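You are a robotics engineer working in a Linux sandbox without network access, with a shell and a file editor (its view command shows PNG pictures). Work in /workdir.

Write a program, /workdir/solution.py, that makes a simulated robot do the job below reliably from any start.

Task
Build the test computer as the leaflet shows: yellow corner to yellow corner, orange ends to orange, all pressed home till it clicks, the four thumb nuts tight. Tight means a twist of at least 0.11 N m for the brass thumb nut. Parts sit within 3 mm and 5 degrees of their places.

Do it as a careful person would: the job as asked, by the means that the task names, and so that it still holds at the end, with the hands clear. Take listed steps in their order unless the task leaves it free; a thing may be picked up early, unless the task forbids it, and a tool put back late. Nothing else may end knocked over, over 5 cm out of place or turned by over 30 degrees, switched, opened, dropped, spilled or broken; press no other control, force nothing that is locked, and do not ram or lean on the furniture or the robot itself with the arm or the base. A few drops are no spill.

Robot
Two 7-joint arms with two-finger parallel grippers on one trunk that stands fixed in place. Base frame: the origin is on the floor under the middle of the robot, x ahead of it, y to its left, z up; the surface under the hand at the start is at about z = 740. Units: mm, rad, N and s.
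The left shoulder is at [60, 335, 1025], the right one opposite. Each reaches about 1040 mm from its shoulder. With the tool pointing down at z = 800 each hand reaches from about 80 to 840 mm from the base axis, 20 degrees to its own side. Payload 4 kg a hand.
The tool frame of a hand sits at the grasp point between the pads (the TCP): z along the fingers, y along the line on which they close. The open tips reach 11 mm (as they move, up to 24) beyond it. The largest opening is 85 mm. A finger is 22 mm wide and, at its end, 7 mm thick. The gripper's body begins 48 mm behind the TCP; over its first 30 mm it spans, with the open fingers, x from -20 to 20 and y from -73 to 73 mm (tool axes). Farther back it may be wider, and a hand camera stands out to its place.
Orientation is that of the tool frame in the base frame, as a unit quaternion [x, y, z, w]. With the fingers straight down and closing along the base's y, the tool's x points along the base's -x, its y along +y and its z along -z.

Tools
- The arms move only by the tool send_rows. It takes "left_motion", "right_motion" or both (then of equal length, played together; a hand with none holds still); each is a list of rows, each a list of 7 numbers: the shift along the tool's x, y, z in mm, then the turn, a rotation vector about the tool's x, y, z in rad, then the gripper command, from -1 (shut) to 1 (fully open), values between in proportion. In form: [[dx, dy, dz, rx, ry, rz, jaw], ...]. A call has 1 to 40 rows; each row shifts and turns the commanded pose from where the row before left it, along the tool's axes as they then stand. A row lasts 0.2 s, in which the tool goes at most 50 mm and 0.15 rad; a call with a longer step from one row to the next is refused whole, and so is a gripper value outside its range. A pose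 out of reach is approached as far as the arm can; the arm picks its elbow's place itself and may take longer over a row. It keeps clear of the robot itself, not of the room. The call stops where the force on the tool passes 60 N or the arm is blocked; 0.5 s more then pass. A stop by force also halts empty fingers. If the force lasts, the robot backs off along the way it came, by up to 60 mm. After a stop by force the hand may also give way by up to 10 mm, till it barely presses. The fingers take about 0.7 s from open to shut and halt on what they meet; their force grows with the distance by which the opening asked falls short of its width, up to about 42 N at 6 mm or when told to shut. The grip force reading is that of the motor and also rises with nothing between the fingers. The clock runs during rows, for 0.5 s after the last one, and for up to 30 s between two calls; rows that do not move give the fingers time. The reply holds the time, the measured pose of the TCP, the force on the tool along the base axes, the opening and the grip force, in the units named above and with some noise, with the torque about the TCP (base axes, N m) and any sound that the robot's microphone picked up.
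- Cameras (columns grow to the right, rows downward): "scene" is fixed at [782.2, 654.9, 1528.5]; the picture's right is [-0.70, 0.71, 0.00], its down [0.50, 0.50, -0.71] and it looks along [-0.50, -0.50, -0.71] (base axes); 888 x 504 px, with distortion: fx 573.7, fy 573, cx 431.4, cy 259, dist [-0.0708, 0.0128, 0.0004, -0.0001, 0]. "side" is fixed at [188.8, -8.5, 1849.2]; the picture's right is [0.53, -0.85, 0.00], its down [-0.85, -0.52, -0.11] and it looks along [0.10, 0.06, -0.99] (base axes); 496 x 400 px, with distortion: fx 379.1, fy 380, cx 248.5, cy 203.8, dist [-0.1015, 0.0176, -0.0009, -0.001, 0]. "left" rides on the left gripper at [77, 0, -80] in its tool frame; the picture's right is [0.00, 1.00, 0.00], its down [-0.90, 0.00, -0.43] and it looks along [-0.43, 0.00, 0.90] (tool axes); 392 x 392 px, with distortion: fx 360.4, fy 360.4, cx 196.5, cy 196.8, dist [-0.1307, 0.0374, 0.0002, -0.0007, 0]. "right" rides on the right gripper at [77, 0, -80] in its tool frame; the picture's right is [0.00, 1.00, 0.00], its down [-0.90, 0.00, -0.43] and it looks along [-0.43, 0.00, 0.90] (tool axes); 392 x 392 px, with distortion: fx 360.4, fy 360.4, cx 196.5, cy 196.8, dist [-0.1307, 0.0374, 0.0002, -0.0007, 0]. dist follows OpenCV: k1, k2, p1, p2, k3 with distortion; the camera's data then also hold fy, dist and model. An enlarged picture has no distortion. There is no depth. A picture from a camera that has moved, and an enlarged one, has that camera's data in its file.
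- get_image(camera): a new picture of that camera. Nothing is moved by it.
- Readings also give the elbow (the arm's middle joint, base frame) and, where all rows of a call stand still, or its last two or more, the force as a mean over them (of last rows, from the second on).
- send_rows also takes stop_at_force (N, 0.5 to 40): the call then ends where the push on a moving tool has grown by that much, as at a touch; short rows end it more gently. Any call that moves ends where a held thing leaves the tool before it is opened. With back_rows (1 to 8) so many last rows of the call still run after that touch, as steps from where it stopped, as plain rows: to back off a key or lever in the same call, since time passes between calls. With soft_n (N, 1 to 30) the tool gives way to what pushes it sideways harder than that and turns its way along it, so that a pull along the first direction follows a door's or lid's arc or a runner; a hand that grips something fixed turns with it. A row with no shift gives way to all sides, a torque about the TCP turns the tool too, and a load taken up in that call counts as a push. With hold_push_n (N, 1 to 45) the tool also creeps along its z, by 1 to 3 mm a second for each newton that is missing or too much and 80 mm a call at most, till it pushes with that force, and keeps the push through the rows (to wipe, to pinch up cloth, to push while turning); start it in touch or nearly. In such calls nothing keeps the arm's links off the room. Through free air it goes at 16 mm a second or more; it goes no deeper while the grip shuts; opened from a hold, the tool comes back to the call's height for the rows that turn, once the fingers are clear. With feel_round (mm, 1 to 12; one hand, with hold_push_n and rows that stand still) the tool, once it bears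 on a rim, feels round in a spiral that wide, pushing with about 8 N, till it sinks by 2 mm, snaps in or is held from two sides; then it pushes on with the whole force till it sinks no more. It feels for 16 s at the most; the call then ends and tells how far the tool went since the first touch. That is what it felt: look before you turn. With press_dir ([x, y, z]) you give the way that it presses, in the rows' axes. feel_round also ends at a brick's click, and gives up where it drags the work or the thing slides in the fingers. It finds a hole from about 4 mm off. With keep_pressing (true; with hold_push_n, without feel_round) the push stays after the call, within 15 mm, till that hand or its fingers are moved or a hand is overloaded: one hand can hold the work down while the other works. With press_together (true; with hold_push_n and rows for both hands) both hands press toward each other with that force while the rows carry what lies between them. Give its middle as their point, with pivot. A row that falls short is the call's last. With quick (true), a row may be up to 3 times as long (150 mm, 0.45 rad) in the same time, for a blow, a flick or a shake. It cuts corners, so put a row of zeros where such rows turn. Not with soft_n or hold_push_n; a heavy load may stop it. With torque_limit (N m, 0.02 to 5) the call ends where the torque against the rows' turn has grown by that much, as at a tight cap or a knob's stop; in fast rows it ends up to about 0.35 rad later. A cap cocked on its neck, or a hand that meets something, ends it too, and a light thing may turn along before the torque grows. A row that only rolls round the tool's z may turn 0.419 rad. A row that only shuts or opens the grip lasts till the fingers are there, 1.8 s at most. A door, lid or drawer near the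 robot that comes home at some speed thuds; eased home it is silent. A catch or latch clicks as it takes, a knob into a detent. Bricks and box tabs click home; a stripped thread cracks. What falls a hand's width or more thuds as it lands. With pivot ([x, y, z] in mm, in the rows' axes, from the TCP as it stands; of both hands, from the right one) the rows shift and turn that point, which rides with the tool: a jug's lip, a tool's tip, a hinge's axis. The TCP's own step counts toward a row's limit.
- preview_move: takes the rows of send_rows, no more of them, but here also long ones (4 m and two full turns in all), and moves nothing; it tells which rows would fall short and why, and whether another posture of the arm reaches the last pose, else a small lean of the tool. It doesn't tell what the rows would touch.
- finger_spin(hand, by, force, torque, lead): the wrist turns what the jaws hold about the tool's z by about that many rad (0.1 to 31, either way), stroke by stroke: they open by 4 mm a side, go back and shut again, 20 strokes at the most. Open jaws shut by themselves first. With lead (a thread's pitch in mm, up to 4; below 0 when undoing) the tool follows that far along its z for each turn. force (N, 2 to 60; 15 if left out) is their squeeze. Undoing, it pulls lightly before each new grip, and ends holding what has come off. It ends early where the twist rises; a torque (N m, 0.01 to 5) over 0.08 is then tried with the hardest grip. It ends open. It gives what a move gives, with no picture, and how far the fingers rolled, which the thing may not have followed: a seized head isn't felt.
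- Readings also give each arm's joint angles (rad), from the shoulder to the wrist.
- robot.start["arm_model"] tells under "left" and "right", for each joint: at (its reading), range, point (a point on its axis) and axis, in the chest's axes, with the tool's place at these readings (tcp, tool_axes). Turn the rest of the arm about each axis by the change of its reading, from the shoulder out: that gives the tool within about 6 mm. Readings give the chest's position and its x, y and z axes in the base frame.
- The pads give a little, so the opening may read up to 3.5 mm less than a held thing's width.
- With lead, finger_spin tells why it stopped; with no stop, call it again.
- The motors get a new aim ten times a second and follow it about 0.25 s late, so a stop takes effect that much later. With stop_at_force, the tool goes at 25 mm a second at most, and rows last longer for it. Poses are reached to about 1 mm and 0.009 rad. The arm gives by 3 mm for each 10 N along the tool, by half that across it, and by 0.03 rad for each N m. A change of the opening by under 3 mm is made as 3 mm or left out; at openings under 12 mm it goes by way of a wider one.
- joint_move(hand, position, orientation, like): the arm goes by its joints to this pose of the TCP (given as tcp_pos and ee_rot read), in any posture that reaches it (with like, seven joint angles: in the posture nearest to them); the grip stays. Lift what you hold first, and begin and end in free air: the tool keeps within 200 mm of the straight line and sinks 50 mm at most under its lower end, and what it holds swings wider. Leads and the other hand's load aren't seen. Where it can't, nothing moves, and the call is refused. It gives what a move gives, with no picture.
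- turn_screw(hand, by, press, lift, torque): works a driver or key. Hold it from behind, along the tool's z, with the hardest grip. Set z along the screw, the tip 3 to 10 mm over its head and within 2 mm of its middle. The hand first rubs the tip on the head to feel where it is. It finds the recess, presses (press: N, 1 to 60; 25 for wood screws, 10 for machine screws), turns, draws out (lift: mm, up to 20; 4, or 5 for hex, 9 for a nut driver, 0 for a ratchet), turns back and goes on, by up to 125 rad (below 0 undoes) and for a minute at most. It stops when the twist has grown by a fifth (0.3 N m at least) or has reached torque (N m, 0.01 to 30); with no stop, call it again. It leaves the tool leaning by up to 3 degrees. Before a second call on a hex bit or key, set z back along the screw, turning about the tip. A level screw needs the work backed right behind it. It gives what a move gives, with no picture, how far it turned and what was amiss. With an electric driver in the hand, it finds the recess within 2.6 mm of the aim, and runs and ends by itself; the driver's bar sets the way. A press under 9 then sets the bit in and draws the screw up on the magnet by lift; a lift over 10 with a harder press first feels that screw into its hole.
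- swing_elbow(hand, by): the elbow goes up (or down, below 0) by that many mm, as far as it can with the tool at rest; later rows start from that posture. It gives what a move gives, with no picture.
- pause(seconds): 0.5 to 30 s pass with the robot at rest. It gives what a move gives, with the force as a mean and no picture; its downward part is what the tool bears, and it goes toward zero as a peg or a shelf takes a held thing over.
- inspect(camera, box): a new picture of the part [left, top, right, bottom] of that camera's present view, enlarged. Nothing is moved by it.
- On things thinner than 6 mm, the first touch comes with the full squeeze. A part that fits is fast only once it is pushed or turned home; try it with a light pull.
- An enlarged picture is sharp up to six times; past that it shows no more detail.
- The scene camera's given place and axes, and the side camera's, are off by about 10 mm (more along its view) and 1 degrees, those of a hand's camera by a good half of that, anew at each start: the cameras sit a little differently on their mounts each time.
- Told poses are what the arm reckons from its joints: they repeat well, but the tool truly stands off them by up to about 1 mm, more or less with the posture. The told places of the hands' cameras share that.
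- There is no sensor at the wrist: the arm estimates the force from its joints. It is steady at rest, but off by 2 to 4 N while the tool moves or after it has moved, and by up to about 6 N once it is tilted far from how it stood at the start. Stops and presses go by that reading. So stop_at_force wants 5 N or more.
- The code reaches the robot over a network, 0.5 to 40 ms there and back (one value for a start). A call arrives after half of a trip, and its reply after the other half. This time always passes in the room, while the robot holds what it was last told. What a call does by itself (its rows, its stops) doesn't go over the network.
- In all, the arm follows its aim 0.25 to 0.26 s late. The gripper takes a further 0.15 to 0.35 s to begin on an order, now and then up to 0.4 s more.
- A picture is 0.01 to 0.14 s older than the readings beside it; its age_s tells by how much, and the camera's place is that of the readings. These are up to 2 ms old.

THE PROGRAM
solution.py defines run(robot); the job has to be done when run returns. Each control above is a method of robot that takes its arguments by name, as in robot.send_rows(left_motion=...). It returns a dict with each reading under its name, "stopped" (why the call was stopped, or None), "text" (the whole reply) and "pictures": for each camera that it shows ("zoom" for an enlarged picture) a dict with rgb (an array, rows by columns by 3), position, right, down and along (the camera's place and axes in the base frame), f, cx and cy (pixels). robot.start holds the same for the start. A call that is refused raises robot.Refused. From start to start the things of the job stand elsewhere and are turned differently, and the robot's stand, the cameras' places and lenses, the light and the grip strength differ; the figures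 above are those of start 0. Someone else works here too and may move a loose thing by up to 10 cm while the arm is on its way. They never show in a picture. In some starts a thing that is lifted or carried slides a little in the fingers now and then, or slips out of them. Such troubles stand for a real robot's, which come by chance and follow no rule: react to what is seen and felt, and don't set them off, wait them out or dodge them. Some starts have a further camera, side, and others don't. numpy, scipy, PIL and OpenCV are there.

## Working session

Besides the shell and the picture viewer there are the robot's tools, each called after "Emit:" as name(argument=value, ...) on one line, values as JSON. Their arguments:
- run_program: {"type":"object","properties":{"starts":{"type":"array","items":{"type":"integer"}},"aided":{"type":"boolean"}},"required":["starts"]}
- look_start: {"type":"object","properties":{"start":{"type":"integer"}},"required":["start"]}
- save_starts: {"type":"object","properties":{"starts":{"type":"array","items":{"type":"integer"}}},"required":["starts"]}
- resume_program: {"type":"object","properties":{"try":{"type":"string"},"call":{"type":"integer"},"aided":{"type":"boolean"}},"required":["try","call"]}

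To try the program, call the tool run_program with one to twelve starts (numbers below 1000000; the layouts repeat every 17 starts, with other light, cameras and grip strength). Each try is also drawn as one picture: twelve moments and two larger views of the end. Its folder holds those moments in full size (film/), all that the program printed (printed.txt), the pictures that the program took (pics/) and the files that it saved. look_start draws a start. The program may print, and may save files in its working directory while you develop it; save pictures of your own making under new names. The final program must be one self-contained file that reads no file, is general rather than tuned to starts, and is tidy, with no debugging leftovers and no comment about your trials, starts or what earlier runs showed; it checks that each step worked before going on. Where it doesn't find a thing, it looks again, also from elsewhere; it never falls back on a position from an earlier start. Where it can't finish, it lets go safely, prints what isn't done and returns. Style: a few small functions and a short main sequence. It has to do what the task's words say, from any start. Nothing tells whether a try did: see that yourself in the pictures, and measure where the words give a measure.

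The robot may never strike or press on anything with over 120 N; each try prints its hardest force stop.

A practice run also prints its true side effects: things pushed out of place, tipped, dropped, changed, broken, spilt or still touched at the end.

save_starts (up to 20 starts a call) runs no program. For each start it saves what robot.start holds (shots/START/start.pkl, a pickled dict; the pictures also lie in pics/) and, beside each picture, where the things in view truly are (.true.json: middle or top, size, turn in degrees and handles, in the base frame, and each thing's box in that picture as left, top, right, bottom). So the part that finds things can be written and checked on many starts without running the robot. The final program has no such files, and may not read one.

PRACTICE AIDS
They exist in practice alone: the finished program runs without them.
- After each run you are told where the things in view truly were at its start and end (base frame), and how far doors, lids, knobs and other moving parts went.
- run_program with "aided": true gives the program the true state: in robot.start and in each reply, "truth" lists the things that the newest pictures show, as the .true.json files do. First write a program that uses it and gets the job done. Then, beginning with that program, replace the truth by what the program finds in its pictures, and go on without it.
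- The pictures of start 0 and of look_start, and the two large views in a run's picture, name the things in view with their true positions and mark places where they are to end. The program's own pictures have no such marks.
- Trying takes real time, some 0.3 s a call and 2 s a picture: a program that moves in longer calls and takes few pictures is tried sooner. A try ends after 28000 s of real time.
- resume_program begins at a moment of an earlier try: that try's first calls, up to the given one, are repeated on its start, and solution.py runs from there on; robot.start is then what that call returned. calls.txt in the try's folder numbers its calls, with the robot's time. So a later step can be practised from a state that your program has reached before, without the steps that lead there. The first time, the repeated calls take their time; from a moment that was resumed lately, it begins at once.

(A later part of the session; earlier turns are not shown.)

```bash
cd /workdir; cat w/src/g_plan.py w/src/h_skills.py w/src/z_main.py
```

```text
# ---------------------------------------------------------------- choosing grips

Move = collections.namedtuple("Move", "cost hand grip place opening goal release")
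Way = collections.namedtuple("Way", "cost moves ready")


def access(T, moves, width, obstacles):
    """For each shift of the tool from T: what the tightness round a thing of that width costs, and the best opening."""
    def gap(solid, place=SAME):
        return gaps(solid.at(T @ place), obstacles, moves @ T[:3, :3].T)

    behind = np.minimum(gap(WRIST), gap(WRIST, shift(z=-45))) - 6
    openings = np.clip(width + np.array([14, 9, 5]), 12, 85)
    spare = np.array([np.minimum(behind, gap(fingers(width, opening))) if behind.max() > 0.5 else behind for opening in openings])
    costs = np.where(spare > 0.5, 2 / np.maximum(spare, 0.5) + 12 / (openings - width)[:, None], np.inf)
    hidden = gap(SIGHT, shift(z=-15) @ SIGHT_PLACE) < 0
    return costs.min(0) + 3 * hidden + max(slant(T @ SIGHT_PLACE) - 45, 0) / 15, openings[costs.argmin(0)]


def steady_attitudes(solid):
    """Those of the solid's square attitudes in which it stays put on a flat top."""
    weights = solid.pieces[:, 3:6].prod(1)
    for R in (SAME, turn("x", 90), turn("x", -90), turn("y", 90), turn("y", -90)):
        corners = carry(R, solid.corners - weights @ solid.pieces[:, :3] / weights.sum())
        feet = corners[corners[:, 2] < corners[:, 2].min() + 1]
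        if min(*-feet[:, :2].min(0), *feet[:, :2].max(0)) > -0.2 * feet[0, 2]:
            yield R


def cheapest(options, count):
    return min(itertools.islice(options, count), key=lambda option: option.cost, default=None)


class Planner:
    """Ways to bring one part to its place: at once, after laying it down anew, or by passing it to the other hand."""

    def __init__(self, bench, part, *extra):
        self.bench, self.part, self.goals = bench, part, bench.goals(part)
        self.obstacles, self.known = np.vstack([bench.obstacles(part), *extra]), {}

    def access(self, pose, grip):
        key = grip, pose.tobytes()
            self.known[key] = access(pose @ grip.pose, grip.shifts[0], grip.width, self.obstacles)

    def moves(self, start, goals, care=20):
        """Moves with one grip from start to one of the goals, the less leaning ones first."""
        options = [(grip.cost + (lean / 40) ** 2 + (slant(goal @ grip.pose) / care) ** 2, grip, goal)
                   for grip in self.part.grips if (lean := slant(start @ grip.pose)) < 66 for goal in goals if slant(goal @ grip.pose) < 71]
        for cost, grip, goal in sorted(options, key=lambda option: option[0]):
            if not len(grip.shifts[0]) or np.isinf(self.access(start, grip)[0]).all():
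                continue
            (taking, openings), (leaving, releases) = self.access(start, grip), self.access(goal, grip)
            costs = cost + grip.shifts[1] + taking + leaving
            k = costs.argmin()
            place = grip.pose @ shift(*grip.shifts[0][k])
            for hand in self.bench.hands if np.isfinite(costs[k]) else ():
                postures = [posture(hand, pose @ place, self.obstacles) for pose in (start, goal)]
                if all(q is not None for q in postures):
                    yield Move(costs[k] + effort(hand, *postures) / 6, hand, grip, place, openings[k], goal, releases[k])

    def rests(self, like):
        """Poses on free parts of the mat, steady or in the attitude of the given pose."""
        solid, frame = self.part.solid, self.bench.frame
        clutter = np.vstack([other.at(T) for other, T in self.bench.things(self.part) if other is not FLOORING])
        spots = np.array(list(itertools.product(range(-120, 140, 20), range(-380, 380, 20), [MAT]))) @ frame[:3, :3].T
        free = gaps(Solid([box(2 * solid.radius + 20, 2 * solid.radius + 20, (0, 60))]).at(frame), clutter, spots)
        free += 40 * (free > 0) - np.linalg.norm(frame[:3, 3] + spots - like[:3, 3], axis=1) / 20
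        for _ in range(4):
            spot = spots[free.argmax()]
            free[np.linalg.norm(spots - spot, axis=1) < 130] -= 99
            for yaw, R in itertools.product(range(0, 360, 45), [shift(*-like[:3, 3]) @ like, *steady_attitudes(solid)]):
                T = turn("z", yaw) @ R @ shift(*-solid.middle)
                yield shift(*frame[:3, 3] + spot) @ shift(z=0.5 - carry(T, solid.corners)[:, 2].min()) @ T

    def lay_downs(self, start):
        return filter(None, (cheapest(self.moves(start, [rest], 40), 4) for rest in self.rests(start)))

    def meeting(self, *moves):
        """A pose of the part in which both hands reach their grips with their arms clear of each other; or None."""
        poses = shift(self.bench.frame[0, 3] + 30, 0, 880) @ attitudes(360)[::5] @ shift(*-self.part.solid.middle)
        strain = sum((((poses @ move.place @ shift(z=-310))[:, :3, 3] - move.hand.arm.shoulder - (330, 0, 150)) ** 2).sum(1) for move in moves)
        for pose in (shift(z=rise) @ poses[k] for rise in (0, 110) for k in np.argsort(strain)[:80]):
            if all(clearance(pose @ move.place, self.obstacles, bare(0, 85)) > 15 for move in moves):
                postures = [posture(move.hand, pose @ move.place, self.obstacles) for move in moves]
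                if all(q is not None for q in postures) and gaps(*(move.hand.arm.limbs(q) for move, q in zip(moves, postures))) > 30:
                    return pose
        return None

    def directly(self, start):
        return (Way(move.cost, [move], True) for move in self.moves(start, self.goals))

    def by_regrip(self, start):
        for first in self.lay_downs(start):
            if then := cheapest(self.directly(first.goal), 4):
                yield Way(first.cost + then.cost, [first], False)

    def by_handover(self, start):
        for first, goal in itertools.product(itertools.islice(self.moves(start, [start], 90), 40), self.goals[:2]):
            release = min(first.grip.width + 12, 85)
            giver = np.vstack([solid.at(goal @ first.place @ shift(z=-back)) for solid, _ in bare(first.grip.width, release) for back in (0, 25, 50)])
            giver[:, 3:6] += 2.5
            second = cheapest((move for move in Planner(self.bench, self.part, giver).moves(goal, [goal]) if move.hand is not first.hand), 4)
            meeting = second and self.meeting(first, second)
            if meeting is not None:
                yield Way(first.cost + second.cost, [first._replace(goal=meeting, release=release), second], True)

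    def by_trial(self, start):
        """Lay the part down more upright or more in the open; the fingers may turn it as they close."""
        middle = shift(*carry(start, self.part.solid.middle))
        for degrees in (0, -15, 15, -30, 30):
            skew = inv(start) @ middle @ turn("z", degrees) @ inv(middle) @ start
            for move in self.lay_downs(start @ skew):
                yield Way(move.cost + 60 + abs(degrees) - 10 * move.goal[2, 2], [move._replace(place=skew @ move.place, goal=move.goal @ inv(skew))], False)

    def plan(self):
        """The moves to make next, and whether they end over the part's place."""
        ways = []
        for options, count, enough in ((self.directly, 24, 26), (self.by_regrip, 12, 45), (self.by_handover, 6, 80), (self.by_trial, 24, np.inf)):
            ways += itertools.islice(options(self.part.pose), count)
            if ways and cheapest(ways, None).cost < enough:
                return cheapest(ways, None)[1:]
        raise Trouble(f"no way was found to get hold of the {self.part.name}")


# ---------------------------------------------------------------- taking hold and letting go

RESTING, FIXED, UPRIGHT = (5, 5, 0.05, 1, 1, 5), (1, 1, 0.1, 0.1, 0.1, 0.2), (2, 2, 0.05, 0.1, 0.1, 0.1)


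def approach(bench, hand, T, opening):
    hand.set_jaws(min(opening, hand.opening))
    travel(bench, hand, T)
    hand.set_jaws(opening)


def withdraw(hand, opening):
    """Open the fingers and back off along them; a held part stays where it is."""
    part, tool, hand.part = hand.part, hand.tool(), None
    if part:
        part.pose = tool @ hand.held
    hand.set_jaws(opening)
    hand.follow([tool @ shift(z=-12)], stride=6, rest=0)
    hand.follow([tool @ shift(z=-50)], stride=20, rest=2)


def grasp(bench, part, move):
    """Close the hand on the part after a last look at it."""
    hand, grip = move.hand, move.grip
    approach(bench, hand, part.pose @ move.place @ shift(z=-50), move.opening)
    pose, score = refit(bench, hand, part.solid, part.pose, RESTING, 5, [part], hand.tool() if bench.other(hand).part else SAME)
    if score < SEEN:
        raise Trouble(f"the {part.name} is not where it was")
    T = pose @ move.place
    for side in (0, 0.7, -0.7):
        hand.settle(T @ shift(y=side, z=-36))
        blocked = any(hand.feel(T @ shift(y=side), 9, stride) for stride in (3, 1.2)) and apart(hand.tool(), T)[0] > 2
        if not blocked:
            hand.set_jaws(0)
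            break
    if blocked or not -4 < hand.read("width") - grip.width < 3 + 0.04 * grip.width:
        withdraw(hand, move.opening)
        raise Trouble(f"the fingers missed the {part.name}")
    hand.part, hand.move, hand.held = part, move, inv(move.place)
    hand.held[[0, 2], 3] += (inv(hand.tool()) @ T)[[0, 2], 3]


def take(bench, part, move):
    grasp(bench, part, move)
    part.lose()
    hand, T = move.hand, move.hand.tool()
    if not hand.comes_free() or hand.feel(shift(z=part.travel + 8) @ T, 25, 3):
        withdraw(hand, move.opening)
        part.seated = bool(part.presses) and bench.in_place(part, part.last)
        raise Trouble(f"the {part.name} is fast")
    hand.follow([shift(z=part.travel + 40) @ T], stride=24)


def hand_over(bench, first, second):
    giver, part = first.hand, first.hand.part
    travel(bench, giver, first.goal @ inv(giver.held))
    giver.follow([])
    check_hold(bench, giver, True)
    part.pose = giver.tool() @ giver.held
    try:
        grasp(bench, part, second)
        withdraw(giver, first.release)
    finally:
        part.pose = None


def set_down(bench, hand, pose, opening):
    part, T = hand.part, pose @ inv(hand.held)
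    travel(bench, hand, shift(z=25) @ T)
    hand.feel(shift(z=-2) @ T, 7, 2)
    withdraw(hand, opening)
    part.lose()


def put_away(bench, hand):
    """Lay the held part back where it was taken, else on a free part of the mat, else on whatever is under it."""
    planner = Planner(bench, hand.part)
    for pose in itertools.chain([shift(z=1) @ hand.part.last], planner.rests(hand.part.last)):
        T = pose @ inv(hand.held)
        (cost,), (opening,) = access(T, np.zeros((1, 3)), hand.move.grip.width, planner.obstacles)
        if np.isfinite(cost) and posture(hand, T, planner.obstacles) is not None:
            with contextlib.suppress(Trouble):
                set_down(bench, hand, pose, opening)
        if not hand.part:
            return
    with contextlib.suppress(Trouble):
        hand.feel(shift(z=-300) @ hand.tool(), 7, 4)
        withdraw(hand, hand.move.release)


def check_hold(bench, hand, doubt):
    """Measure how the part sits in the fingers; where that is in doubt, with the other camera as well."""
    part, tool, roll = hand.part, hand.tool(), 10 if hand.move.grip.rolls else 0.7
    solid, was = part.solid, tool @ hand.held
    T, score = refit(bench, hand, solid, was, (2, 0.15, 0.05, roll, 2, roll), 2, [part], tool @ SIGHT_PLACE)
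    distance, angle = apart(was @ shift(*solid.middle), T @ shift(*solid.middle))
    if doubt or score < SEEN or distance > 1.5 or angle > 3 + roll:
        point, radius, pinch = carry(was, solid.middle), solid.radius + 15, tool @ shift(z=tip_reach(hand.move.grip.width) - 5)
        views = [bench.look(hand, point, radius, part), *survey(bench, point, radius, 2, part, slants=(70, 55, 85, 40))]
        slips = [pinch @ turn("y", degrees) @ inv(pinch) @ was for degrees in range(-40, 41, 2)]
        guesses = [T, *search(solid, slips, views, (10, 0, 14), solid.radius / 50 + 0.4, 4, tool)]
        T, score = max((fit(solid, guess, views, 1.5, (5, 0.15, 5, roll, 10, roll), 0.3, 16, tool) for guess in guesses), key=lambda found: found[1])
    if score > 0.7 * SEEN:
        hand.held = inv(tool) @ T


# ---------------------------------------------------------------- fitting and pressing home

SPOTS = 1.6 * np.array([(0, 0), (1, 0), (0, -1), (-1, 0), (0, 1), (1, -1), (-1, -1), (-1, 1), (1, 1)])


def aim(bench, hand, doubt):
    """Hover over the held part's place and find that place anew; gives the part's pose there."""
    part, goal = hand.part, bench.goal(hand.part, hand.move.goal)
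    for rise, unsure in ((70, True), (0, False))[not doubt:]:
        travel(bench, hand, shift(z=part.travel + 18 + rise) @ goal @ inv(hand.held))
        hand.follow([])
        check_hold(bench, hand, unsure)
    if part.solid is NUT:
        T, score = refit(bench, hand, STUD, goal, UPRIGHT, 2.5 + 2 * doubt, [bench.board, PLATE])
        return shift(z=NUT_REST) @ (T if score > SEEN else goal)
    base = next(other for other in bench.parts if other.solid is (COOLER if part.solid is FAN else BOARD))
    if base is not part:
        T, score = refit(bench, hand, base.solid, base.pose, FIXED, 1.5 + 3 * doubt, [base], focus=(goal[:3, 3], 80))
        if score > SEEN:
            return T @ inv(base.pose) @ goal
    return goal


def insert(hand, T, firmly):
    """Lower the held part toward T and push on if it gives way; gives its heights over T at the touch and at the end."""
    def offset():
        return hand.tool()[:3, 3] - T[:3, 3]

    part, clicks = hand.part, hand.link.clicks
    hand.feel(shift(z=-8) @ T, 7)
    touch = offset()[2]
    if part.presses:
        hand.push(TRIAL)
        if hand.link.clicks == clicks and (firmly or offset()[2] < max(touch - 0.8, part.travel - 1.5)):
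            hand.follow([shift(*offset()[:2] * 0.7) @ hand.tool()])  # eases the sideways load
            hand.push(PUSH if firmly else part.force)
        hand.push(5)
    return touch, offset()[2]


def try_spots(hand, T, doubt):
    """Try the spots round T till the held part goes in, or slides in the fingers; tells whether it went in."""
    part, clicks, rim, hover = hand.part, hand.link.clicks, 0, hand.part.travel + 8
    for spot in SPOTS if doubt else SPOTS[:5]:
        hand.settle(shift(*spot, hover) @ T)
        touch, end = insert(hand, shift(*spot) @ T, doubt and part.force == PUSH)
        if (part.presses and hand.link.clicks > clicks) or abs(touch) < 2.2 or not hand.comes_free():
            return True
        rim, hover = max(rim, touch), max(rim, touch, part.travel) + 3.5
        hand.follow([shift(*spot, hover) @ T], stride=8)
        if end < rim - 2:
            break
    return False


def place(bench, hand):
    """Bring the held part into its place and let go of it; after a miss it is measured anew."""
    part = hand.part
    for doubt in (False, True, True):
        goal = aim(bench, hand, doubt)
        T = goal @ inv(hand.held)
        if room(hand, T, bench.obstacles(), hand.load(False)) < -1.5:
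            raise Trouble(f"the {part.name} has slid too far in the fingers")
        travel(bench, hand, shift(z=part.travel + 14) @ T)
        if try_spots(hand, T, doubt):
            withdraw(hand, hand.move.release)
            part.pose = goal
            return
        hand.follow([shift(z=part.travel + 18) @ T], stride=8)
    raise Trouble(f"the {part.name} does not go into its place")


def press(bench, part):
    """Press the part home with the fingertips, till it clicks."""
    obstacles, clicks = bench.obstacles(part), bench.link.clicks
    poses = [(hand, part.pose @ place, width) for hand in bench.hands for place, width in part.presses]
    ways = [(effort(hand, q) + (hand is not bench.active), hand, T, width) for hand, T, width in poses
            if clearance(T, obstacles, bare(width, width)) > 1 and (q := posture(hand, T, obstacles)) is not None]
    if not ways:
        raise Trouble(f"no room to press the {part.name}")
    _, hand, T, width = min(ways, key=lambda way: way[0])
    approach(bench, hand, shift(z=25) @ T, width)
    for force in (PUSH, PUSH + 10):
        if bench.link.clicks == clicks:
            hand.settle(shift(z=7) @ T)
            hand.feel(shift(z=-force / 2) @ T, force)
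    hand.follow([shift(z=35) @ T], stride=12)
    if bench.link.clicks == clicks:
        raise Trouble(f"the {part.name} did not click")


def check_seat(bench, part):
    confirm(bench, part)
    if part.pose is None or not bench.in_place(part, part.pose):
        raise Trouble(f"the {part.name} is not in its place")


# ---------------------------------------------------------------- tightening

def free_swing(hand, pose, obstacles):
    """The longest run of upright grips that the hand can roll through clockwise round a nut."""
    poses = [pose @ turn("z", -a) @ shift(z=9.7 + tip_reach(16)) @ DOWN for a in range(0, 360, 8)]
    free = [clearance(T, obstacles, bare(14, 24)) > 2 and posture(hand, T, obstacles) is not None for T in poses]
    runs = [[T for _, T in run] for ok, run in itertools.groupby(zip(free * 2, poses * 2), key=lambda pair: pair[0]) if ok]
    return max(runs, key=len, default=[])[:30]


def run_down(hand, stroke, total):
    """Roll a nut on in strokes, with a grip so light that it slips once the nut bears."""
    n, rows = int(stroke / 0.41) + 1, []
    for opening, sign in ((13.5, 1), (24, -1)):
        rows += [[0, 0, 0, 0, 0, sign * stroke / n * (i > 0), opening / 42.5 - 1] for i in range(n + 1)]
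    strokes, batch = int(total / stroke) + 1, 40 // len(rows)
    for done in range(0, strokes, batch):
        if hand.link.act("send_rows", **{f"{hand.side}_motion": rows * min(batch, strokes - done)})["stopped"]:
            raise Trouble("the hand was stopped while it turned a nut")


def tighten(bench, nut):
    seat = shift(*nut.pose[:2, 3], bench.goals(nut)[0][2, 3])
    hand, swing = max(((hand, free_swing(hand, seat, bench.obstacles(nut))) for hand in bench.hands),
                      key=lambda way: len(way[1]) + 4 * (way[0] is bench.active))
    if len(swing) < 4:
        raise Trouble("no room to turn the nut")
    approach(bench, hand, shift(z=30) @ swing[0], 24)
    pose, score = refit(bench, hand, NUT, nut.pose, UPRIGHT, 3, [nut])
    if score < SEEN:
        raise Trouble("the nut is not on its stud")
    start, stroke = shift(*(pose - seat)[:2, 3]) @ swing[0], np.radians(8 * (len(swing) - 1))
    for total in (44, 8, 8, 16):
        hand.settle(start)
        run_down(hand, stroke, total)
        hand.settle(start)
        tight = "twist" in str(bench.link.act("finger_spin", hand=hand.side, by=min(stroke, 1.2), force=20, torque=0.16, lead=0.7)["stopped"])
        if tight:
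            break
    withdraw(hand, 25)
    if not tight:
        raise Trouble("the nut does not come tight")
    nut.pose = seat


# ---------------------------------------------------------------- the job

def find(bench, part):
    for _ in range(3):
        with contextlib.suppress(Trouble):
            watch(bench)
            locate(bench, [part])
        if part.pose is not None:
            return
    raise Trouble(f"the {part.name} was not found")


def fetch(bench, part):
    """Get the part into a hand, with a grip that suits its place; gives that hand."""
    for _ in range(4):
        moves, ready = Planner(bench, part).plan()
        part.tire_of(moves[0].grip)
        take(bench, part, moves[0])
        if len(moves) > 1:
            hand_over(bench, *moves)
        if ready:
            return moves[-1].hand
        set_down(bench, moves[0].hand, moves[0].goal, moves[0].release)
        find(bench, part)
    raise Trouble(f"the {part.name} does not come to lie well")


def mount(bench, part, anew):
    """Bring the part to its place, if it is not there or is to be taken anew, and make it fast."""
    clicks = bench.link.clicks
    if anew or not bench.in_place(part, part.pose):
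        hand = fetch(bench, part)
        clicks = bench.link.clicks
        place(bench, hand)
    if part.solid is NUT:
        tighten(bench, part)
    elif not part.presses:
        check_seat(bench, part)
    elif bench.link.clicks == clicks:
        press(bench, part)
    part.seated = True


def build_in(bench, part):
    """Mount a part; after a mishap lay it down, look again and start over."""
    remember_board(bench)
    for attempt in range(1, 11):
        find(bench, part)
        try:
            mount(bench, part, anew=attempt % 2)
        except Trouble as trouble:
            print(f"Attempt {attempt}: {trouble}.")
        if part.seated:
            return
        for hand in bench.hands:
            if hand.part:
                put_away(bench, hand)
        part.lose()
    raise Trouble(f"the {part.name} could not be mounted")


def run(robot):
    bench = Bench(robot)
    try:
        for hand in bench.hands:
            calibrate(hand)
        find_kit(bench)
        find_leaflet(bench)
        take_stock(bench)
        for part in bench.parts:
            build_in(bench, part)
        print("The computer is built.")
    except Trouble as trouble:
        print(f"Stopped: {trouble}. Not mounted: {', '.join(part.name for part in bench.parts if not part.seated)}.")
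    for hand in bench.hands:
        with contextlib.suppress(Trouble):
            park(bench, hand)
```

```bash
cd /workdir; cat w/dev.py; cat w/build.sh; cat w/t39.py w/rp.py w/st.py w/tools.py; cat w/ed.py; cat w/show.sh
```

```text
import pickle, time, os, sys, glob, traceback, resource
SKIP_TIGHT, STOP_AT, ONLY, CHECKPOINTS, DROPS, WALL, BEGUN = False, 99, None, True, (), 100, time.time()
LOG, RAW, META = open('log.txt', 'w'), open('raw.txt', 'w'), open('meta.pkl', 'wb')
DEG = np.array([1, 1, 1, 57.2958, 57.2958, 57.2958])
CALLS, CLOCK, STATE = [0], [0.0], {}
def note(*a):
    with np.printoptions(precision=1, suppress=True, linewidth=220):
        print('[%d %.0f c%.0f]' % (CALLS[0], CLOCK[0], time.process_time()), *[round(float(x), 2) if isinstance(x, (float, np.floating)) else x for x in a], file=LOG, flush=True)
def dv(T): return untwist(T) * DEG
def record(**k): pickle.dump(k, META); META.flush()
START = int(os.getcwd().split('start')[-1].split('_')[0]) if 'start' in os.getcwd() else 0
class Spy:
    def __init__(self, robot, start=None):
        self._r, self.start, self.Refused = robot, start or robot.start, robot.Refused
    def __getattr__(self, name):
        f = getattr(self._r, name)
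        def call(**k):
            CALLS[0] += 1
            r = f(**k)
            CLOCK[0] = r.get('time_s', CLOCK[0])
            if name not in ('inspect', 'get_image'):
                side = k.get('hand') or ('left' if 'left_motion' in k else 'right')
                opts = {a: b for a, b in k.items() if 'motion' not in a}
                rows = k.get(side + '_motion', ())
                extra = [l for l in r['text'].split('\n') if l.strip() and not l.startswith(('left_', 'right_', 'time_s', 'chest'))]
                print('[%d %.1f]' % (CALLS[0], CLOCK[0]), name, side[0], len(rows), opts or '', r[side + '_tcp_pos'], 'F', r[side + '_ft_force'], 'M', r[side + '_torque'], 'w', r[side + '_width'], r[side + '_grip_force'], 'q', r[side + '_joint angles'], *extra, file=RAW, flush=True)
                if r.get('heard'): note('    heard', r['heard'])
                if name == 'finger_spin': note('    spin', r['stopped'], *[e[:300] for e in extra])
                if r['stopped'] and 'stop_at_force' not in k and name != 'finger_spin': note('    STOPPED', name, r['stopped'])
            return r
        return call
def checkpoint(bench, label=''):
    if not CHECKPOINTS: return
    st = dict(label=label, start=bench.link.robot.start, frame=bench.frame, leaflet=(sname(bench.leaflet[0]), bench.leaflet[1]), active=bench.active and bench.active.side,
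              parts=[{k: v for k, v in vars(p).items() if k in ('pose', 'seated', 'last')} for p in bench.parts],
              hands=[dict(mount=h.mount, opening=h.opening, white=h.white) for h in bench.hands])
    st['start'] = {k: ({c: {a: (b if a != 'rgb' else np.broadcast_to(np.uint8([[[100, 100, 100]]]), b.shape[:2] + (3,))[:, :, :]) for a, b in p.items()} for c, p in v.items() if c != 'x'} if k == 'pictures' else v) for k, v in st['start'].items()}
    bench.link.act('pause', seconds=0.5)
    st['calls'], st['time'] = CALLS[0], bench.link.readings['time_s']
    import gzip; pickle.dump(st, gzip.open('state_%d_%.2f.pkl' % (CALLS[0], st['time']), 'wb'))
    note('CHECKPOINT', label, 'call', CALLS[0], 'MB', resource.getrusage(0).ru_maxrss // 1000)
_Bench = Bench
def Bench(robot):
    import gzip
    t = robot.start['time_s']
    STATE['resumed'] = t >= 1
    if t < 1:
        STATE['bench'] = _Bench(Spy(robot)); return STATE['bench']
    found = sorted(glob.glob('/workdir/runs/*_start%d/state_*.pkl' % START) + glob.glob('/workdir/runs/*_start%d_*/state_*.pkl' % START), key=lambda f: (round(abs(float(f.split('_')[-1][:-4]) - t), 1), -os.path.getmtime(f)))
    st = pickle.load(gzip.open(found[0], 'rb'))
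    note('resumed', found[0], t)
    bench = STATE['bench'] = _Bench(Spy(robot, st['start']))
    bench.link.readings, bench.frame, CALLS[0] = robot.start, st['frame'], st['calls']
    for p, d in zip(bench.parts, st['parts']): vars(p).update(d)
    for h, d in zip(bench.hands, st['hands']): vars(h).update(d)
    bench.leaflet = globals()[st['leaflet'][0]], st['leaflet'][1]
    bench.active = next((h for h in bench.hands if h.side == st['active']), None)
    return bench
def sname(solid): return next((k for k, v in globals().items() if v is solid and k.isupper()), '?')
def kit(T):
    f = STATE['bench'].frame
    return T if f is None else inv(f) @ T
def brief(T): return '%s tilt %.0f' % (np.round(kit(T)[:3, 3], 1), np.degrees(np.arccos(np.clip(T[2, 2], -1, 1))))
def wrap(name, owner=None):
    def deco(g):
        f = getattr(owner, name) if owner else globals()[name]
        h = lambda *a, **k: g(f, *a, **k)
        setattr(owner, name, h) if owner else globals().__setitem__(name, h)
    return deco
def caller(n=3):
    return sys._getframe(n).f_code.co_name
@wrap('look', Hand)
def _(f, hand, point, radius, screens=()):
    v = f(hand, point, radius, screens); v.call = CALLS[0]; STATE['view'] = v
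    record(view=v.call, pose=v.pose, tool=v.tool, white=hand.white, side=hand.side, screens=[(s.pieces, T) for s, T in screens], point=point, radius=radius, width=float(hand.read('width')))
    return v
def draw(label, solid, T, views, score=0, **more):
    record(label='%d_%s' % (CALLS[0], label), solid=sname(solid), T=T, views=[getattr(v, 'call', None) for v in views], score=score, **more)
@wrap('__init__', Trouble)
def _(f, self, *a):
    f(self, *a); note('  TROUBLE', caller(), *a)
@wrap('refit')
def _(f, bench, hand, solid, T, loose, reach=1.5, without=(), axes=SAME, focus=None):
    P, sc = f(bench, hand, solid, T, loose, reach, without, axes, focus)
    m = carry(P, solid.middle) - carry(T, solid.middle)
    note('  refit', caller(), sname(solid), 'moved', m @ axes[:3, :3], dv(P @ inv(T))[3:] @ axes[:3, :3], 'score', sc)
    draw(caller() + '_' + sname(solid), solid, P, [STATE['view']], sc, T0=T)
    return P, sc
@wrap('survey')
def _(f, *a, **k):
    STATE['views'] = v = f(*a, **k)
    if len(v) < a[3]: note('  survey', caller(), 'got', len(v), 'of', a[3])
    return v
@wrap('fit_mount')
def _(f, hand):
    M, sc = f(hand); note('mount', hand.side, dv(inv(MOUNT) @ M), sc); return M, sc
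@wrap('calibrate')
def _(f, hand):
    if not STATE['resumed']: f(hand)
@wrap('find_kit')
def _(f, bench):
    if not STATE['resumed']:
        f(bench); note('kit', dv(bench.frame)); draw('kit', PLATE, bench.frame, STATE['views'])
@wrap('find_leaflet')
def _(f, bench):
    if not STATE['resumed']:
        f(bench); T = bench.leaflet[1]; note('leaflet', sname(bench.leaflet[0]), T[:3, 3], Rotation.from_matrix(T[:3, :3]).as_euler('ZYX', True), STATE['fits'][-1][1])
@wrap('take_stock')
def _(f, bench):
    if not STATE['resumed']:
        f(bench); note('STOCK', [p.name for p in bench.parts if p.pose is None])
        record(stock=[p.pose for p in bench.parts], frame=bench.frame, leaflet=(sname(bench.leaflet[0]), bench.leaflet[1]))
@wrap('fit')
def _(f, solid, T, views, *a, **k):
    r = f(solid, T, views, *a, **k); STATE.setdefault('fits', []).append(r); STATE['fits'] = STATE['fits'][-5:]; STATE['fitviews'] = views
    if caller(2) == 'watch': STATE['watch'].append('%s %.2f' % (sname(solid), r[1]))
    return r
@wrap('confirm')
def _(f, bench, part):
    T = part.pose; STATE['fits'] = []; f(bench, part)
    P, sc = max(STATE['fits'], key=lambda r: r[1], default=(T, 0))
    note('confirm', part.name, 'LOST' if part.pose is None else dv(inv(T) @ part.pose), sc)
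    draw('confirm_' + sname(part.solid), part.solid, P if part.pose is None else part.pose, STATE['views'], sc, T0=T)
@wrap('recognise')
def _(f, part, views, clue, likelihood):
    T, sc = f(part, views, clue, likelihood)
    note('  recognise', part.name, clue.colour, '%.0f' % clue.area, np.round(carry(inv(STATE['bench'].frame), clue.spot)[:2]), len(views), 'views', sc, 'L', likelihood(part, T), brief(T), 'mid', carry(T, part.solid.middle))
    draw('recognise_' + sname(part.solid), part.solid, T, views, sc, clue=tuple(clue))
    return T, sc
def smove(m): return '%s cost %.1f w %.0f open %.0f/%.0f slant at goal %.0f' % (m.hand.side, m.cost, m.grip.width, m.opening, m.release, slant(m.goal @ m.place))
@wrap('plan', Planner)
def _(f, self):
    moves, ready = f(self)
    note('  plan', self.part.name, brief(self.part.pose), 'ready' if ready else 'DETOUR', 'slant %.0f' % slant(self.part.pose @ moves[0].place), *map(smove, moves))
    return moves, ready
@wrap('feel', Hand)
def _(f, hand, T, force, stride=1.2):
    r = f(hand, T, force, stride)
    if 'ins' in STATE: STATE['ins'].append('feel:%s' % np.round((hand.tool() - STATE['T'])[:3, 3], 1))
    elif r or caller() not in ('grasp', 'take'): note('    feel', caller(), force, r, 'short by', (hand.tool() - T)[:3, 3], 'F', hand.read('ft_force'))
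    return r
@wrap('check_hold')
def _(f, bench, hand, doubt):
    was = hand.held; STATE['fits'] = []
    try: f(bench, hand, doubt)
    finally:
        if len(STATE['fits']) > 1:
            P, sc = max(STATE['fits'][-5:], key=lambda r: r[1]); m = hand.part.solid.middle if hand.part else np.zeros(3)
            note('  side check', len(STATE['fitviews']), 'views', sc, carry(hand.held, m) - carry(was, m), dv(hand.held @ inv(was))[3:])
            if hand.part: draw('side_' + sname(hand.part.solid), hand.part.solid, P, STATE['fitviews'], sc)
@wrap('grasp')
def _(f, bench, part, move):
    f(bench, part, move); note('  grasped', part.name, 'width', float(move.hand.read('width')), 'of', move.grip.width)
@wrap('place')
def _(f, bench, hand):
    part = hand.part
    if part.name in DROPS and not hasattr(part, 'dropped'):
        part.dropped = True; dev_drop(bench, hand)
    c = bench.link.clicks; f(bench, hand); note('  placed, clicks', bench.link.clicks - c)
def dev_drop(bench, hand):
    rng, part = np.random.default_rng(START * 100 + bench.parts.index(hand.part)), hand.part
    goal = bench.goal(part, hand.move.goal)
    for _ in range(20):
        xy, a = rng.uniform((-70, -70), (70, 80)), rng.uniform(0, 6.28)
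        d = np.array([np.cos(a), np.sin(a), 0]) * 25
        for z in range(30, 200, 10):
            T = shift(*(carry(bench.frame, (*xy, z)) - goal[:3, 3])) @ goal @ inv(hand.held)
            if min(clearance(shift(*d * k) @ T, bench.obstacles(), hand.load() + bare(0, 85)) for k in (-2, 0, 2)) > 22: break
        if posture(hand, T, bench.obstacles()) is not None: break
    travel(bench, hand, shift(*-2 * d) @ T); hand.follow([])
    step = list(map(float, d @ hand.tool()[:3, :3])) + [0, 0, 0]
    part.last, hand.part, hand.opening = T @ hand.held, None, min(hand.move.grip.width + 25, 85)
    hand.send([step] * 4)
    note('  DEV DROP', part.name, brief(part.last))
    raise Trouble('dev drop')
@wrap('insert')
def _(f, hand, T, firmly):
    STATE['ins'], STATE['T'] = [], T
    try: return f(hand, T, firmly)
    finally: note('    insert', *STATE.pop('ins'))
@wrap('try_spots')
def _(f, hand, T, doubt):
    r = f(hand, T, doubt); note('   spots', r); return r
@wrap('comes_free', Hand)
def _(f, hand):
    t = hand.tare; r = f(hand); d = hand.read('ft_force')[2] - t
    if not r or d < -7: note('   comes_free', r, d)
    return r
@wrap('push', Hand)
def _(f, hand, force):
    c = hand.link.clicks; f(hand, force)
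    if 'ins' in STATE: STATE['ins'].append('%d:%s F%.0f%s' % (force, np.round((hand.tool() - STATE['T'])[:3, 3], 1), hand.read('ft_force')[2], '*' * (hand.link.clicks - c)))
@wrap('changes')
def _(f, bench):
    r = f(bench); note('  changes', bench.before.call, STATE['view'].call, [(round(c.area), *np.round(carry(inv(bench.frame), c.spot)[:2]).tolist()) for c in r]); return r
@wrap('route')
def _(f, bench, hand, T, margin):
    r = f(bench, hand, T, margin)
    if margin < 20: note('  narrow route', hand.side, bool(r), sys._getframe(4).f_code.co_name, sys._getframe(5).f_code.co_name)
    if time.time() - BEGUN > WALL * 60: note('WALL LIMIT'); print('WALL LIMIT'); raise SystemExit
    return r
@wrap('put_away')
def _(f, bench, hand):
    note('  put_away', hand.part.name); f(bench, hand)
@wrap('withdraw')
def _(f, hand, opening):
    if hand.part: note('  release', hand.part.name, brief(hand.tool() @ hand.held), 'F', hand.read('ft_force'), 'w', float(hand.read('width')))
    f(hand, opening)
@wrap('watch')
def _(f, bench):
    STATE['watch'] = []; f(bench); note('  watch', *STATE.pop('watch'))
@wrap('tighten')
def _(f, bench, nut):
    if not SKIP_TIGHT: f(bench, nut); note('  tight')
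@wrap('build_in')
def _(f, bench, part):
    k = bench.parts.index(part)
    if part.seated or (ONLY and k not in ONLY): return
    checkpoint(bench, 'before %d %s' % (k, part.name))
    if k >= STOP_AT: raise SystemExit
    f(bench, part)
@wrap('run')
def _(f, robot):
    try: f(robot)
    except SystemExit: pass
    except Exception: note(traceback.format_exc()); print('CRASH', traceback.format_exc()[-300:])
    note('END MB', resource.getrusage(0).ru_maxrss // 1000)
#!/bin/bash
# build.sh [flags as python] -> solution.py = src + dev (+ flags);  build.sh final -> src only
cd /workdir
if [ "$1" = final ]; then cat w/src/*.py > solution.py; else { cat w/src/*.py w/dev.py; for a in "$@"; do if [ -f "$a" ]; then cat "$a"; else echo "$a"; fi; done; } > solution.py; fi
python3 -m py_compile solution.py
exec(open('/workdir/w/rp.py').read())
C=pickle.load(open('/workdir/w/cases.pkl','rb')); res={}
for where in C:
    cnt=collections.Counter(); bad=[]
    for i,(run,k,T) in enumerate(C[where]):
        if T is None: continue
        b=bench_of(run,k); p=b.parts[k]; old=p.pose; p.pose=T; P=Planner(b,p)
        ok=next(P.moves(T,[T],90),None) is not None
        cnt[p.name,ok]+=1; p.pose=old
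        if not ok: bad.append(i)
    res[where]=bad; print(where,{n:'%d/%d'%(cnt[n,False],cnt[n,False]+cnt[n,True]) for n,_ in cnt},flush=True)
pickle.dump(res,open('/workdir/w/bad.pkl','wb'))
# random resting poses
exec(open('/workdir/w/st.py').read())
RUNS=['029_start127','029_start130','029_start128','029_start124','028_start114','028_start118']
def lying(p,rng):
    s=p.solid
    if s is BEEPER: return [turn('y',69),turn('x',90),turn('x',90),turn('x',180)][rng.choice(4,p=(.45,.25,.2,.1))]
    if s is NUT: return [SAME,turn('x',90),turn('x',180),turn('x',65)][rng.choice(4,p=(.3,.3,.2,.2))]
    if s is HEAT_SINK: return [SAME,turn('x',90),turn('y',90),turn('x',180),turn('y',18)][rng.choice(5)]
    if s in (WIRELESS,SECURITY,BOOT_STICK): return [turn('y',90),turn('y',-90),turn('x',90)][rng.choice(3,p=(.4,.4,.2))]
    if s in (PROCESSOR,FRAME): return [SAME,turn('x',180)][rng.choice(2,p=(.8,.2))]
    if s is MEMORY: return turn('x',90)
    A=list(steady_attitudes(s)); return A[rng.integers(len(A))]
def sample_pose(b,p,rng,where):
    obst=b.obstacles(p)
    for _ in range(500):
        if where=='board': xy=rng.uniform((-90,-100),(90,100)); levels=[0]
        else:
            c=np.array((-100,260.)) if p.solid is NUT else p.home[:2,3]
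            xy=c+rng.normal(0,55,2); levels=[MAT,TABLE]
            if xy[0]<-182: continue
        R=turn('z',rng.uniform(0,360))@lying(p,rng)@shift(*-p.solid.middle)
        for z in levels:
            T=b.frame@shift(*xy,z+0.05-carry(R,p.solid.corners)[:,2].min())@R
            k=carry(inv(b.frame),carry(T,p.solid.middle))
            on_mat=-159.5<k[0]<178.5 and -422<k[1]<396.5
            if (z==MAT)!=on_mat and where!='board': continue
            if gaps(p.solid.at(shift(z=0.6)@T),obst)[0]>0.2: return T
def cases(n,where,ks,seed=0):
    rng=np.random.default_rng(seed); out=[]
    for i in range(n):
        run=RUNS[i%len(RUNS)]; k=ks[(i//len(RUNS))%len(ks)]
        if (run,k) not in BEN: BEN[run,k]=from_state(run,k)
        b=BEN[run,k]; p=b.parts[k]; out.append((run,k,sample_pose(b,p,rng,where)))
    return out
BEN={}
def bench_of(run,k):
    if (run,k) not in BEN: BEN[run,k]=from_state(run,k)
    return BEN[run,k]
if __name__=='__main__' and len(sys.argv)>1 and sys.argv[1]=='make':
    pickle.dump({'scatter':cases(288,'scatter',(1,6,7,9)),'board':cases(216,'board',(2,6,7,8,9,10),1)},open('/workdir/w/cases.pkl','wb'))
exec(open('/workdir/w/tools.py').read())
import gzip
class FakeRobot:
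    class Refused(Exception): pass
    def __init__(self,start): self.start=start
def from_state(run,label):
    for f in sorted(glob.glob('/workdir/runs/%s/state_*.pkl'%run),key=os.path.getmtime):
        st=pickle.load(gzip.open(f,'rb'))
        if st['label'].startswith('before %d '%label): break
    else: return None
    b=Bench(FakeRobot(st['start'])); b.frame=st['frame']; b.leaflet=globals()[st['leaflet'][0]],st['leaflet'][1]
    for p,d in zip(b.parts,st['parts']): vars(p).update(d)
    for h,d in zip(b.hands,st['hands']):
        vars(h).update(d); b.link.readings[h.side+'_joint angles']=list(REST)
    return b
def sm(m): return '%s c%.0f w%.0f o%.0f g%.0f'%(m.hand.side[0],m.cost,m.grip.width,m.opening,slant(m.goal@m.place))
def sname(solid): return next((k for k, v in globals().items() if v is solid and k.isupper()), '?')
def why(b,part,pose,top=8,limit=66):
    things=b.things(part); out=[]; P_=Planner(b,part)
    for i,g in enumerate(part.grips):
        T=pose@g.pose
        if slant(T)>limit or not len(g.shifts[0]): continue
        mv=g.shifts[0]@T[:3,:3].T
        G=[(gaps(s.at(T),o.at(P),mv)-6*(s is WRIST),sname(o),sname(s)) for s,_ in bare(g.width,min(g.width+5,85)) for o,P in things]
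        A=np.array([x[0] for x in G]); k=A.min(0).argmax(); j=A[:,k].argmin(); TT=T@shift(*g.shifts[0][k])
        ik=''.join(h.side[0] for h in b.hands if h.arm.solve(TT) is not None)
        rk=''.join(h.side[0] for h in b.hands if posture(h,TT,P_.obstacles) is not None)
        out.append((-A[j,k]+50*(not ik),'   grip %d w%.0f z %s y %s gap %.1f %s ik %s reach %s cost %.1f'%(i,g.width,np.round(T[:3,2],1),np.round(T[:3,1],1),A[j,k],G[j][1:],ik,rk,(P_.access(pose,g)[0]+g.shifts[1]).min())))
    for _,l in sorted(out)[:top]: print(l)
    print('   (%d grips, %d upright enough)'%(len(part.grips),len(out)))
import glob,pickle,sys,os,re,time
import numpy as np
for _f in sorted(glob.glob('/workdir/w/src/[a-y]_*.py')): exec(compile(open(_f).read(),_f,'exec'))
from PIL import Image,ImageDraw
from scipy.optimize import least_squares
np.set_printoptions(precision=2,suppress=True,linewidth=200)
def load(run):
    S=pickle.load(open(glob.glob(f'/workdir/runs/{run}')[0]+'/shots.pkl','rb'))
    if 'start' in S:
        w={c:cast(S['start'][c]['rgb']) for c in ('left','right')}
        for p in S.values():
            if 'side' in p and 'tool' in p: p['white']=w[p['side']]
    return S
def mkview(p,mount=None,screens=()):
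    v=View(p,p['tool']@(p['mount'] if mount is None else mount),p.get('white',np.ones(3)),screens); v.tool=p['tool']; return v
def mont(ims,cols,out='/workdir/w/a.png',names=None,scale=1):
    w=max(i.shape[1] for i in ims);h=max(i.shape[0] for i in ims)
    W=Image.new('RGB',(w*cols,h*((len(ims)+cols-1)//cols)))
    for k,i in enumerate(ims):
        im=Image.fromarray(np.ascontiguousarray(i))
        if names: ImageDraw.Draw(im).text((3,3),names[k],fill=(255,0,255))
        W.paste(im,((k%cols)*w,(k//cols)*h))
    if scale!=1: W=W.resize((int(W.width*scale),int(W.height*scale)),Image.LANCZOS)
    W.save(out)
def overlay(v,things,k=1,gain=1):
    im=cv2.resize(np.clip(v.rgb.astype(float)*gain,0,255).astype(np.uint8),None,fx=k,fy=k,interpolation=cv2.INTER_CUBIC)
    for j,(s,T) in enumerate(things):
        for u in v.trace(s,T,v.visible_edges(s,T))[1]:
            x,y=np.round((u+.5)*k-.5).astype(int); im[y:y+1+(k>1),x:x+1+(k>1)]=[(255,0,255),(0,255,0),(0,255,255)][j%3]
    return im
def ortho(views,T,ar,br,res,tick=10,gain=1):
    "plane z=0 of frame T; image columns = frame x (ar), rows = frame y (br)"
    a=np.arange(*ar,res);b=np.arange(*br,res);A,B=np.meshgrid(a,b);P=carry(T,np.stack([A,B,A*0],-1))
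    im=np.zeros(A.shape+(3,),np.uint8);best=np.full(A.shape,-1e9)
    for v in views:
        u=v.project(P);q=np.where(v.inside(u,1),-np.abs(u-v.size/2).max(-1),-2e9);m=q>best
        im[m]=sample(np.clip(v.rgb*float(gain),0,255).astype(np.uint8),u)[m];best=np.maximum(best,q)
    im=Image.fromarray(im);d=ImageDraw.Draw(im)
    xs=np.arange(np.ceil(ar[0]/tick)*tick,ar[1],tick);ys=np.arange(np.ceil(br[0]/tick)*tick,br[1],tick)
    for x in xs:
        d.text(((x-ar[0])/res-6,1),'%g'%x,fill=(255,255,0))
        for y in ys: d.rectangle([(x-ar[0])/res,(y-br[0])/res]*2,fill=(255,0,255)); d.point([((x-ar[0])/res+i,(y-br[0])/res+j) for i,j in((1,0),(-1,0),(0,1),(0,-1))],fill=(255,0,255))
    for y in ys: d.text((1,(y-br[0])/res-5),'%g'%y,fill=(255,255,0))
    return np.array(im)
def refine(solid,groups,fixed=(),reaches=(1.5,1,.7,.5,.4,.3,.25,.2,.2),sig=1.0,freeT=True,sigT=(3,.02),flat=True):
    """groups: list of [T, views]; refine piece params (lo/hi faces) and per-group poses. returns solid, sd"""
    P=solid.drawn.copy();n=len(P);npc=len(solid.pieces);P0=P.copy()
    # params per piece: centre(3), half(3)
    for reach in reaches:
        s=Solid(P[:npc],P[npc:],solid.spacing)
        N=6*n+6*len(groups);H=np.zeros((N,N));g=np.zeros(N)
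        for gi,(T,views) in enumerate(groups):
            for v in views:
                rows=v.visible_edges(s,T)
                if len(rows)<3: continue
                pts,px,nr=v.trace(s,T,rows);pc=s.drawn[rows[:,0].astype(int)]
                rows=rows.copy();rows[:,1:4]=(carry(inv(T),pts)-pc[:,:3])/np.maximum(pc[:,3:6],1e-6)
                ray=carry(inv(v.pose),pts);sc=v.f/ray[:,2].mean();win=max(reach*sc,1.5)
                miss,d=v.nearest_edges(px,nr,win)
                pull=np.c_[nr,-(nr*ray[:,:2]).sum(1)/ray[:,2]]*v.f/ray[:,2:]@v.pose[:3,:3].T@T[:3,:3]
                J=np.zeros((len(pts),N));k=rows[:,0].astype(int);ar=np.arange(len(pts))
                for a in range(3):
                    J[ar,6*k+a]=pull[:,a]
                    J[ar,6*k+3+np.where((P[k,6]>0)&(a==1),0,a)]+=pull[:,a]*rows[:,1+a]
                J[:,6*n+6*gi:6*n+6*gi+6]=np.c_[pull,np.cross(carry(inv(T),pts),pull)]
                w=d**2/(1+(2*miss/win)**2)**2/win**2
                H+=J.T@(J*w[:,None]);g+=J.T@(w*miss)
        pr=np.full((n,6),sig**-2.)
        for k in fixed:
            if isinstance(k,tuple): pr[k[0],list(k[1:])]=1e8
            else: pr[k]=1e8
        pr[:,3:][P0[:,3:6]==0]=1e8;pr[P0[:,6]>0,4]=1e8
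        pt=np.tile(np.repeat(np.array(sigT)**-2.,3),len(groups))*(1 if freeT else 1e9)
        H+=np.diag(np.r_[pr.ravel(),pt]);dP=(P-P0)[:,:6];dP[P0[:,6]>0,4]=0;g[:6*n]-=(pr*dP).ravel()
        x=np.linalg.solve(H,g)
        P[:,:6]+=x[:6*n].reshape(n,6);P[:,3:6]=np.where(P0[:,3:6]==0,0,np.abs(P[:,3:6]));r=P[:,6]>0;P[r,4]=P[r,3]
        for gi,G in enumerate(groups): G[0]=G[0]@twist(x[6*n+6*gi:][:6])
    sd=np.sqrt(np.diag(np.linalg.inv(H)))[:6*n].reshape(n,6)
    return Solid(P[:npc],P[npc:],solid.spacing),sd
def show(s,sd=None,names=None):
    for k,p in enumerate(s.drawn):
        print('%2d %-8s %s c(%.2f, %.2f) size(%.2f, %.2f) z(%.2f, %.2f)'%(k,names[k] if names else '','rod' if p[6] else 'box',p[0],p[1],2*p[3],2*p[4],p[2]-p[5],p[2]+p[5]),'' if sd is None else 'sd %.2f'%sd[k,:5].max())
def stations(S,prefix,mount=None):
    ks=[k for k in S if re.match(prefix,k)];st=sorted({k.rsplit('_',1)[0] for k in ks})
    return {s:[mkview(S[k],mount) for k in ks if k.rsplit('_',1)[0]==s] for s in st}
DEG=np.array([1,1,1,57.2958,57.2958,57.2958])
def survey(run,side='right'):
    S=load(run);M=pickle.load(open('/workdir/w/mm.pkl','rb'))[run,side,85]
    return S,M
def sv(run,name,side='right'):
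    S,M=survey(run,side);return {k:mkview(p,M) for k,p in S.items() if k.split('_')[0]==name}
import json
def rundir(pat=None):
    return sorted(glob.glob('/workdir/runs/'+(pat or '*')))[-1]
def meta(d):
    out=[];f=open(d+'/meta.pkl','rb')
    while True:
        try: out.append(pickle.load(f))
        except Exception: break
    return {m['view']:m for m in out if 'view' in m},[m for m in out if 'view' not in m]
def getview(d,V,call):
    m=V[call];calls=[int(l.split()[0]) for l in open(d+'/calls.txt') if l.split()[-1]=='inspect']
    fs=sorted(glob.glob(d+'/pics/*_zoom.json'),key=lambda f:int(os.path.basename(f).split('_')[0]))
    f=fs[calls.index(call)-len(calls)]
    p=json.load(open(f));p['rgb']=np.array(Image.open(f[:-4]+'png').convert('RGB'))
    v=View(p,m['pose'],m['white'],[(Solid(s),T) for s,T in m['screens']]);v.tool=m['tool'];v.call=call;return v
def sub(p,*pairs):
    p='/workdir/w/src/'+p if '/' not in p else p; s=open(p).read()
    for a,b in pairs:
        assert s.count(a)>=1,(p,a); s=s.replace(a,b)
    open(p,'w').write(s)
def redef(p,name,new):
    import re
    p='/workdir/w/src/'+p; s=open(p).read()
    m=re.search(r'^( *)(def|class) %s\b'%name,s,re.M); ind=m.group(1)
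    e=re.search(r'\n\n+(?=%s\S)'%(' {0,%d}'%len(ind)),s[m.start():])
    end=m.start()+e.start()+1 if e else len(s)
    open(p,'w').write(s[:m.start()]+new+s[end:])
#!/bin/bash
# show.sh run part-index [width]
awk -v k="$2" '/CHECKPOINT/{on=($0 ~ "before " k " ")} on' /workdir/runs/$1/log.txt | grep -vE "CHECKPOINT|  watch$|heard snap" | sed -E 's/^\[([0-9]+) [^]]*\] +/\1 /; s/ +/ /g; s/\[ /[/g' | cut -c1-${3:-170}
```

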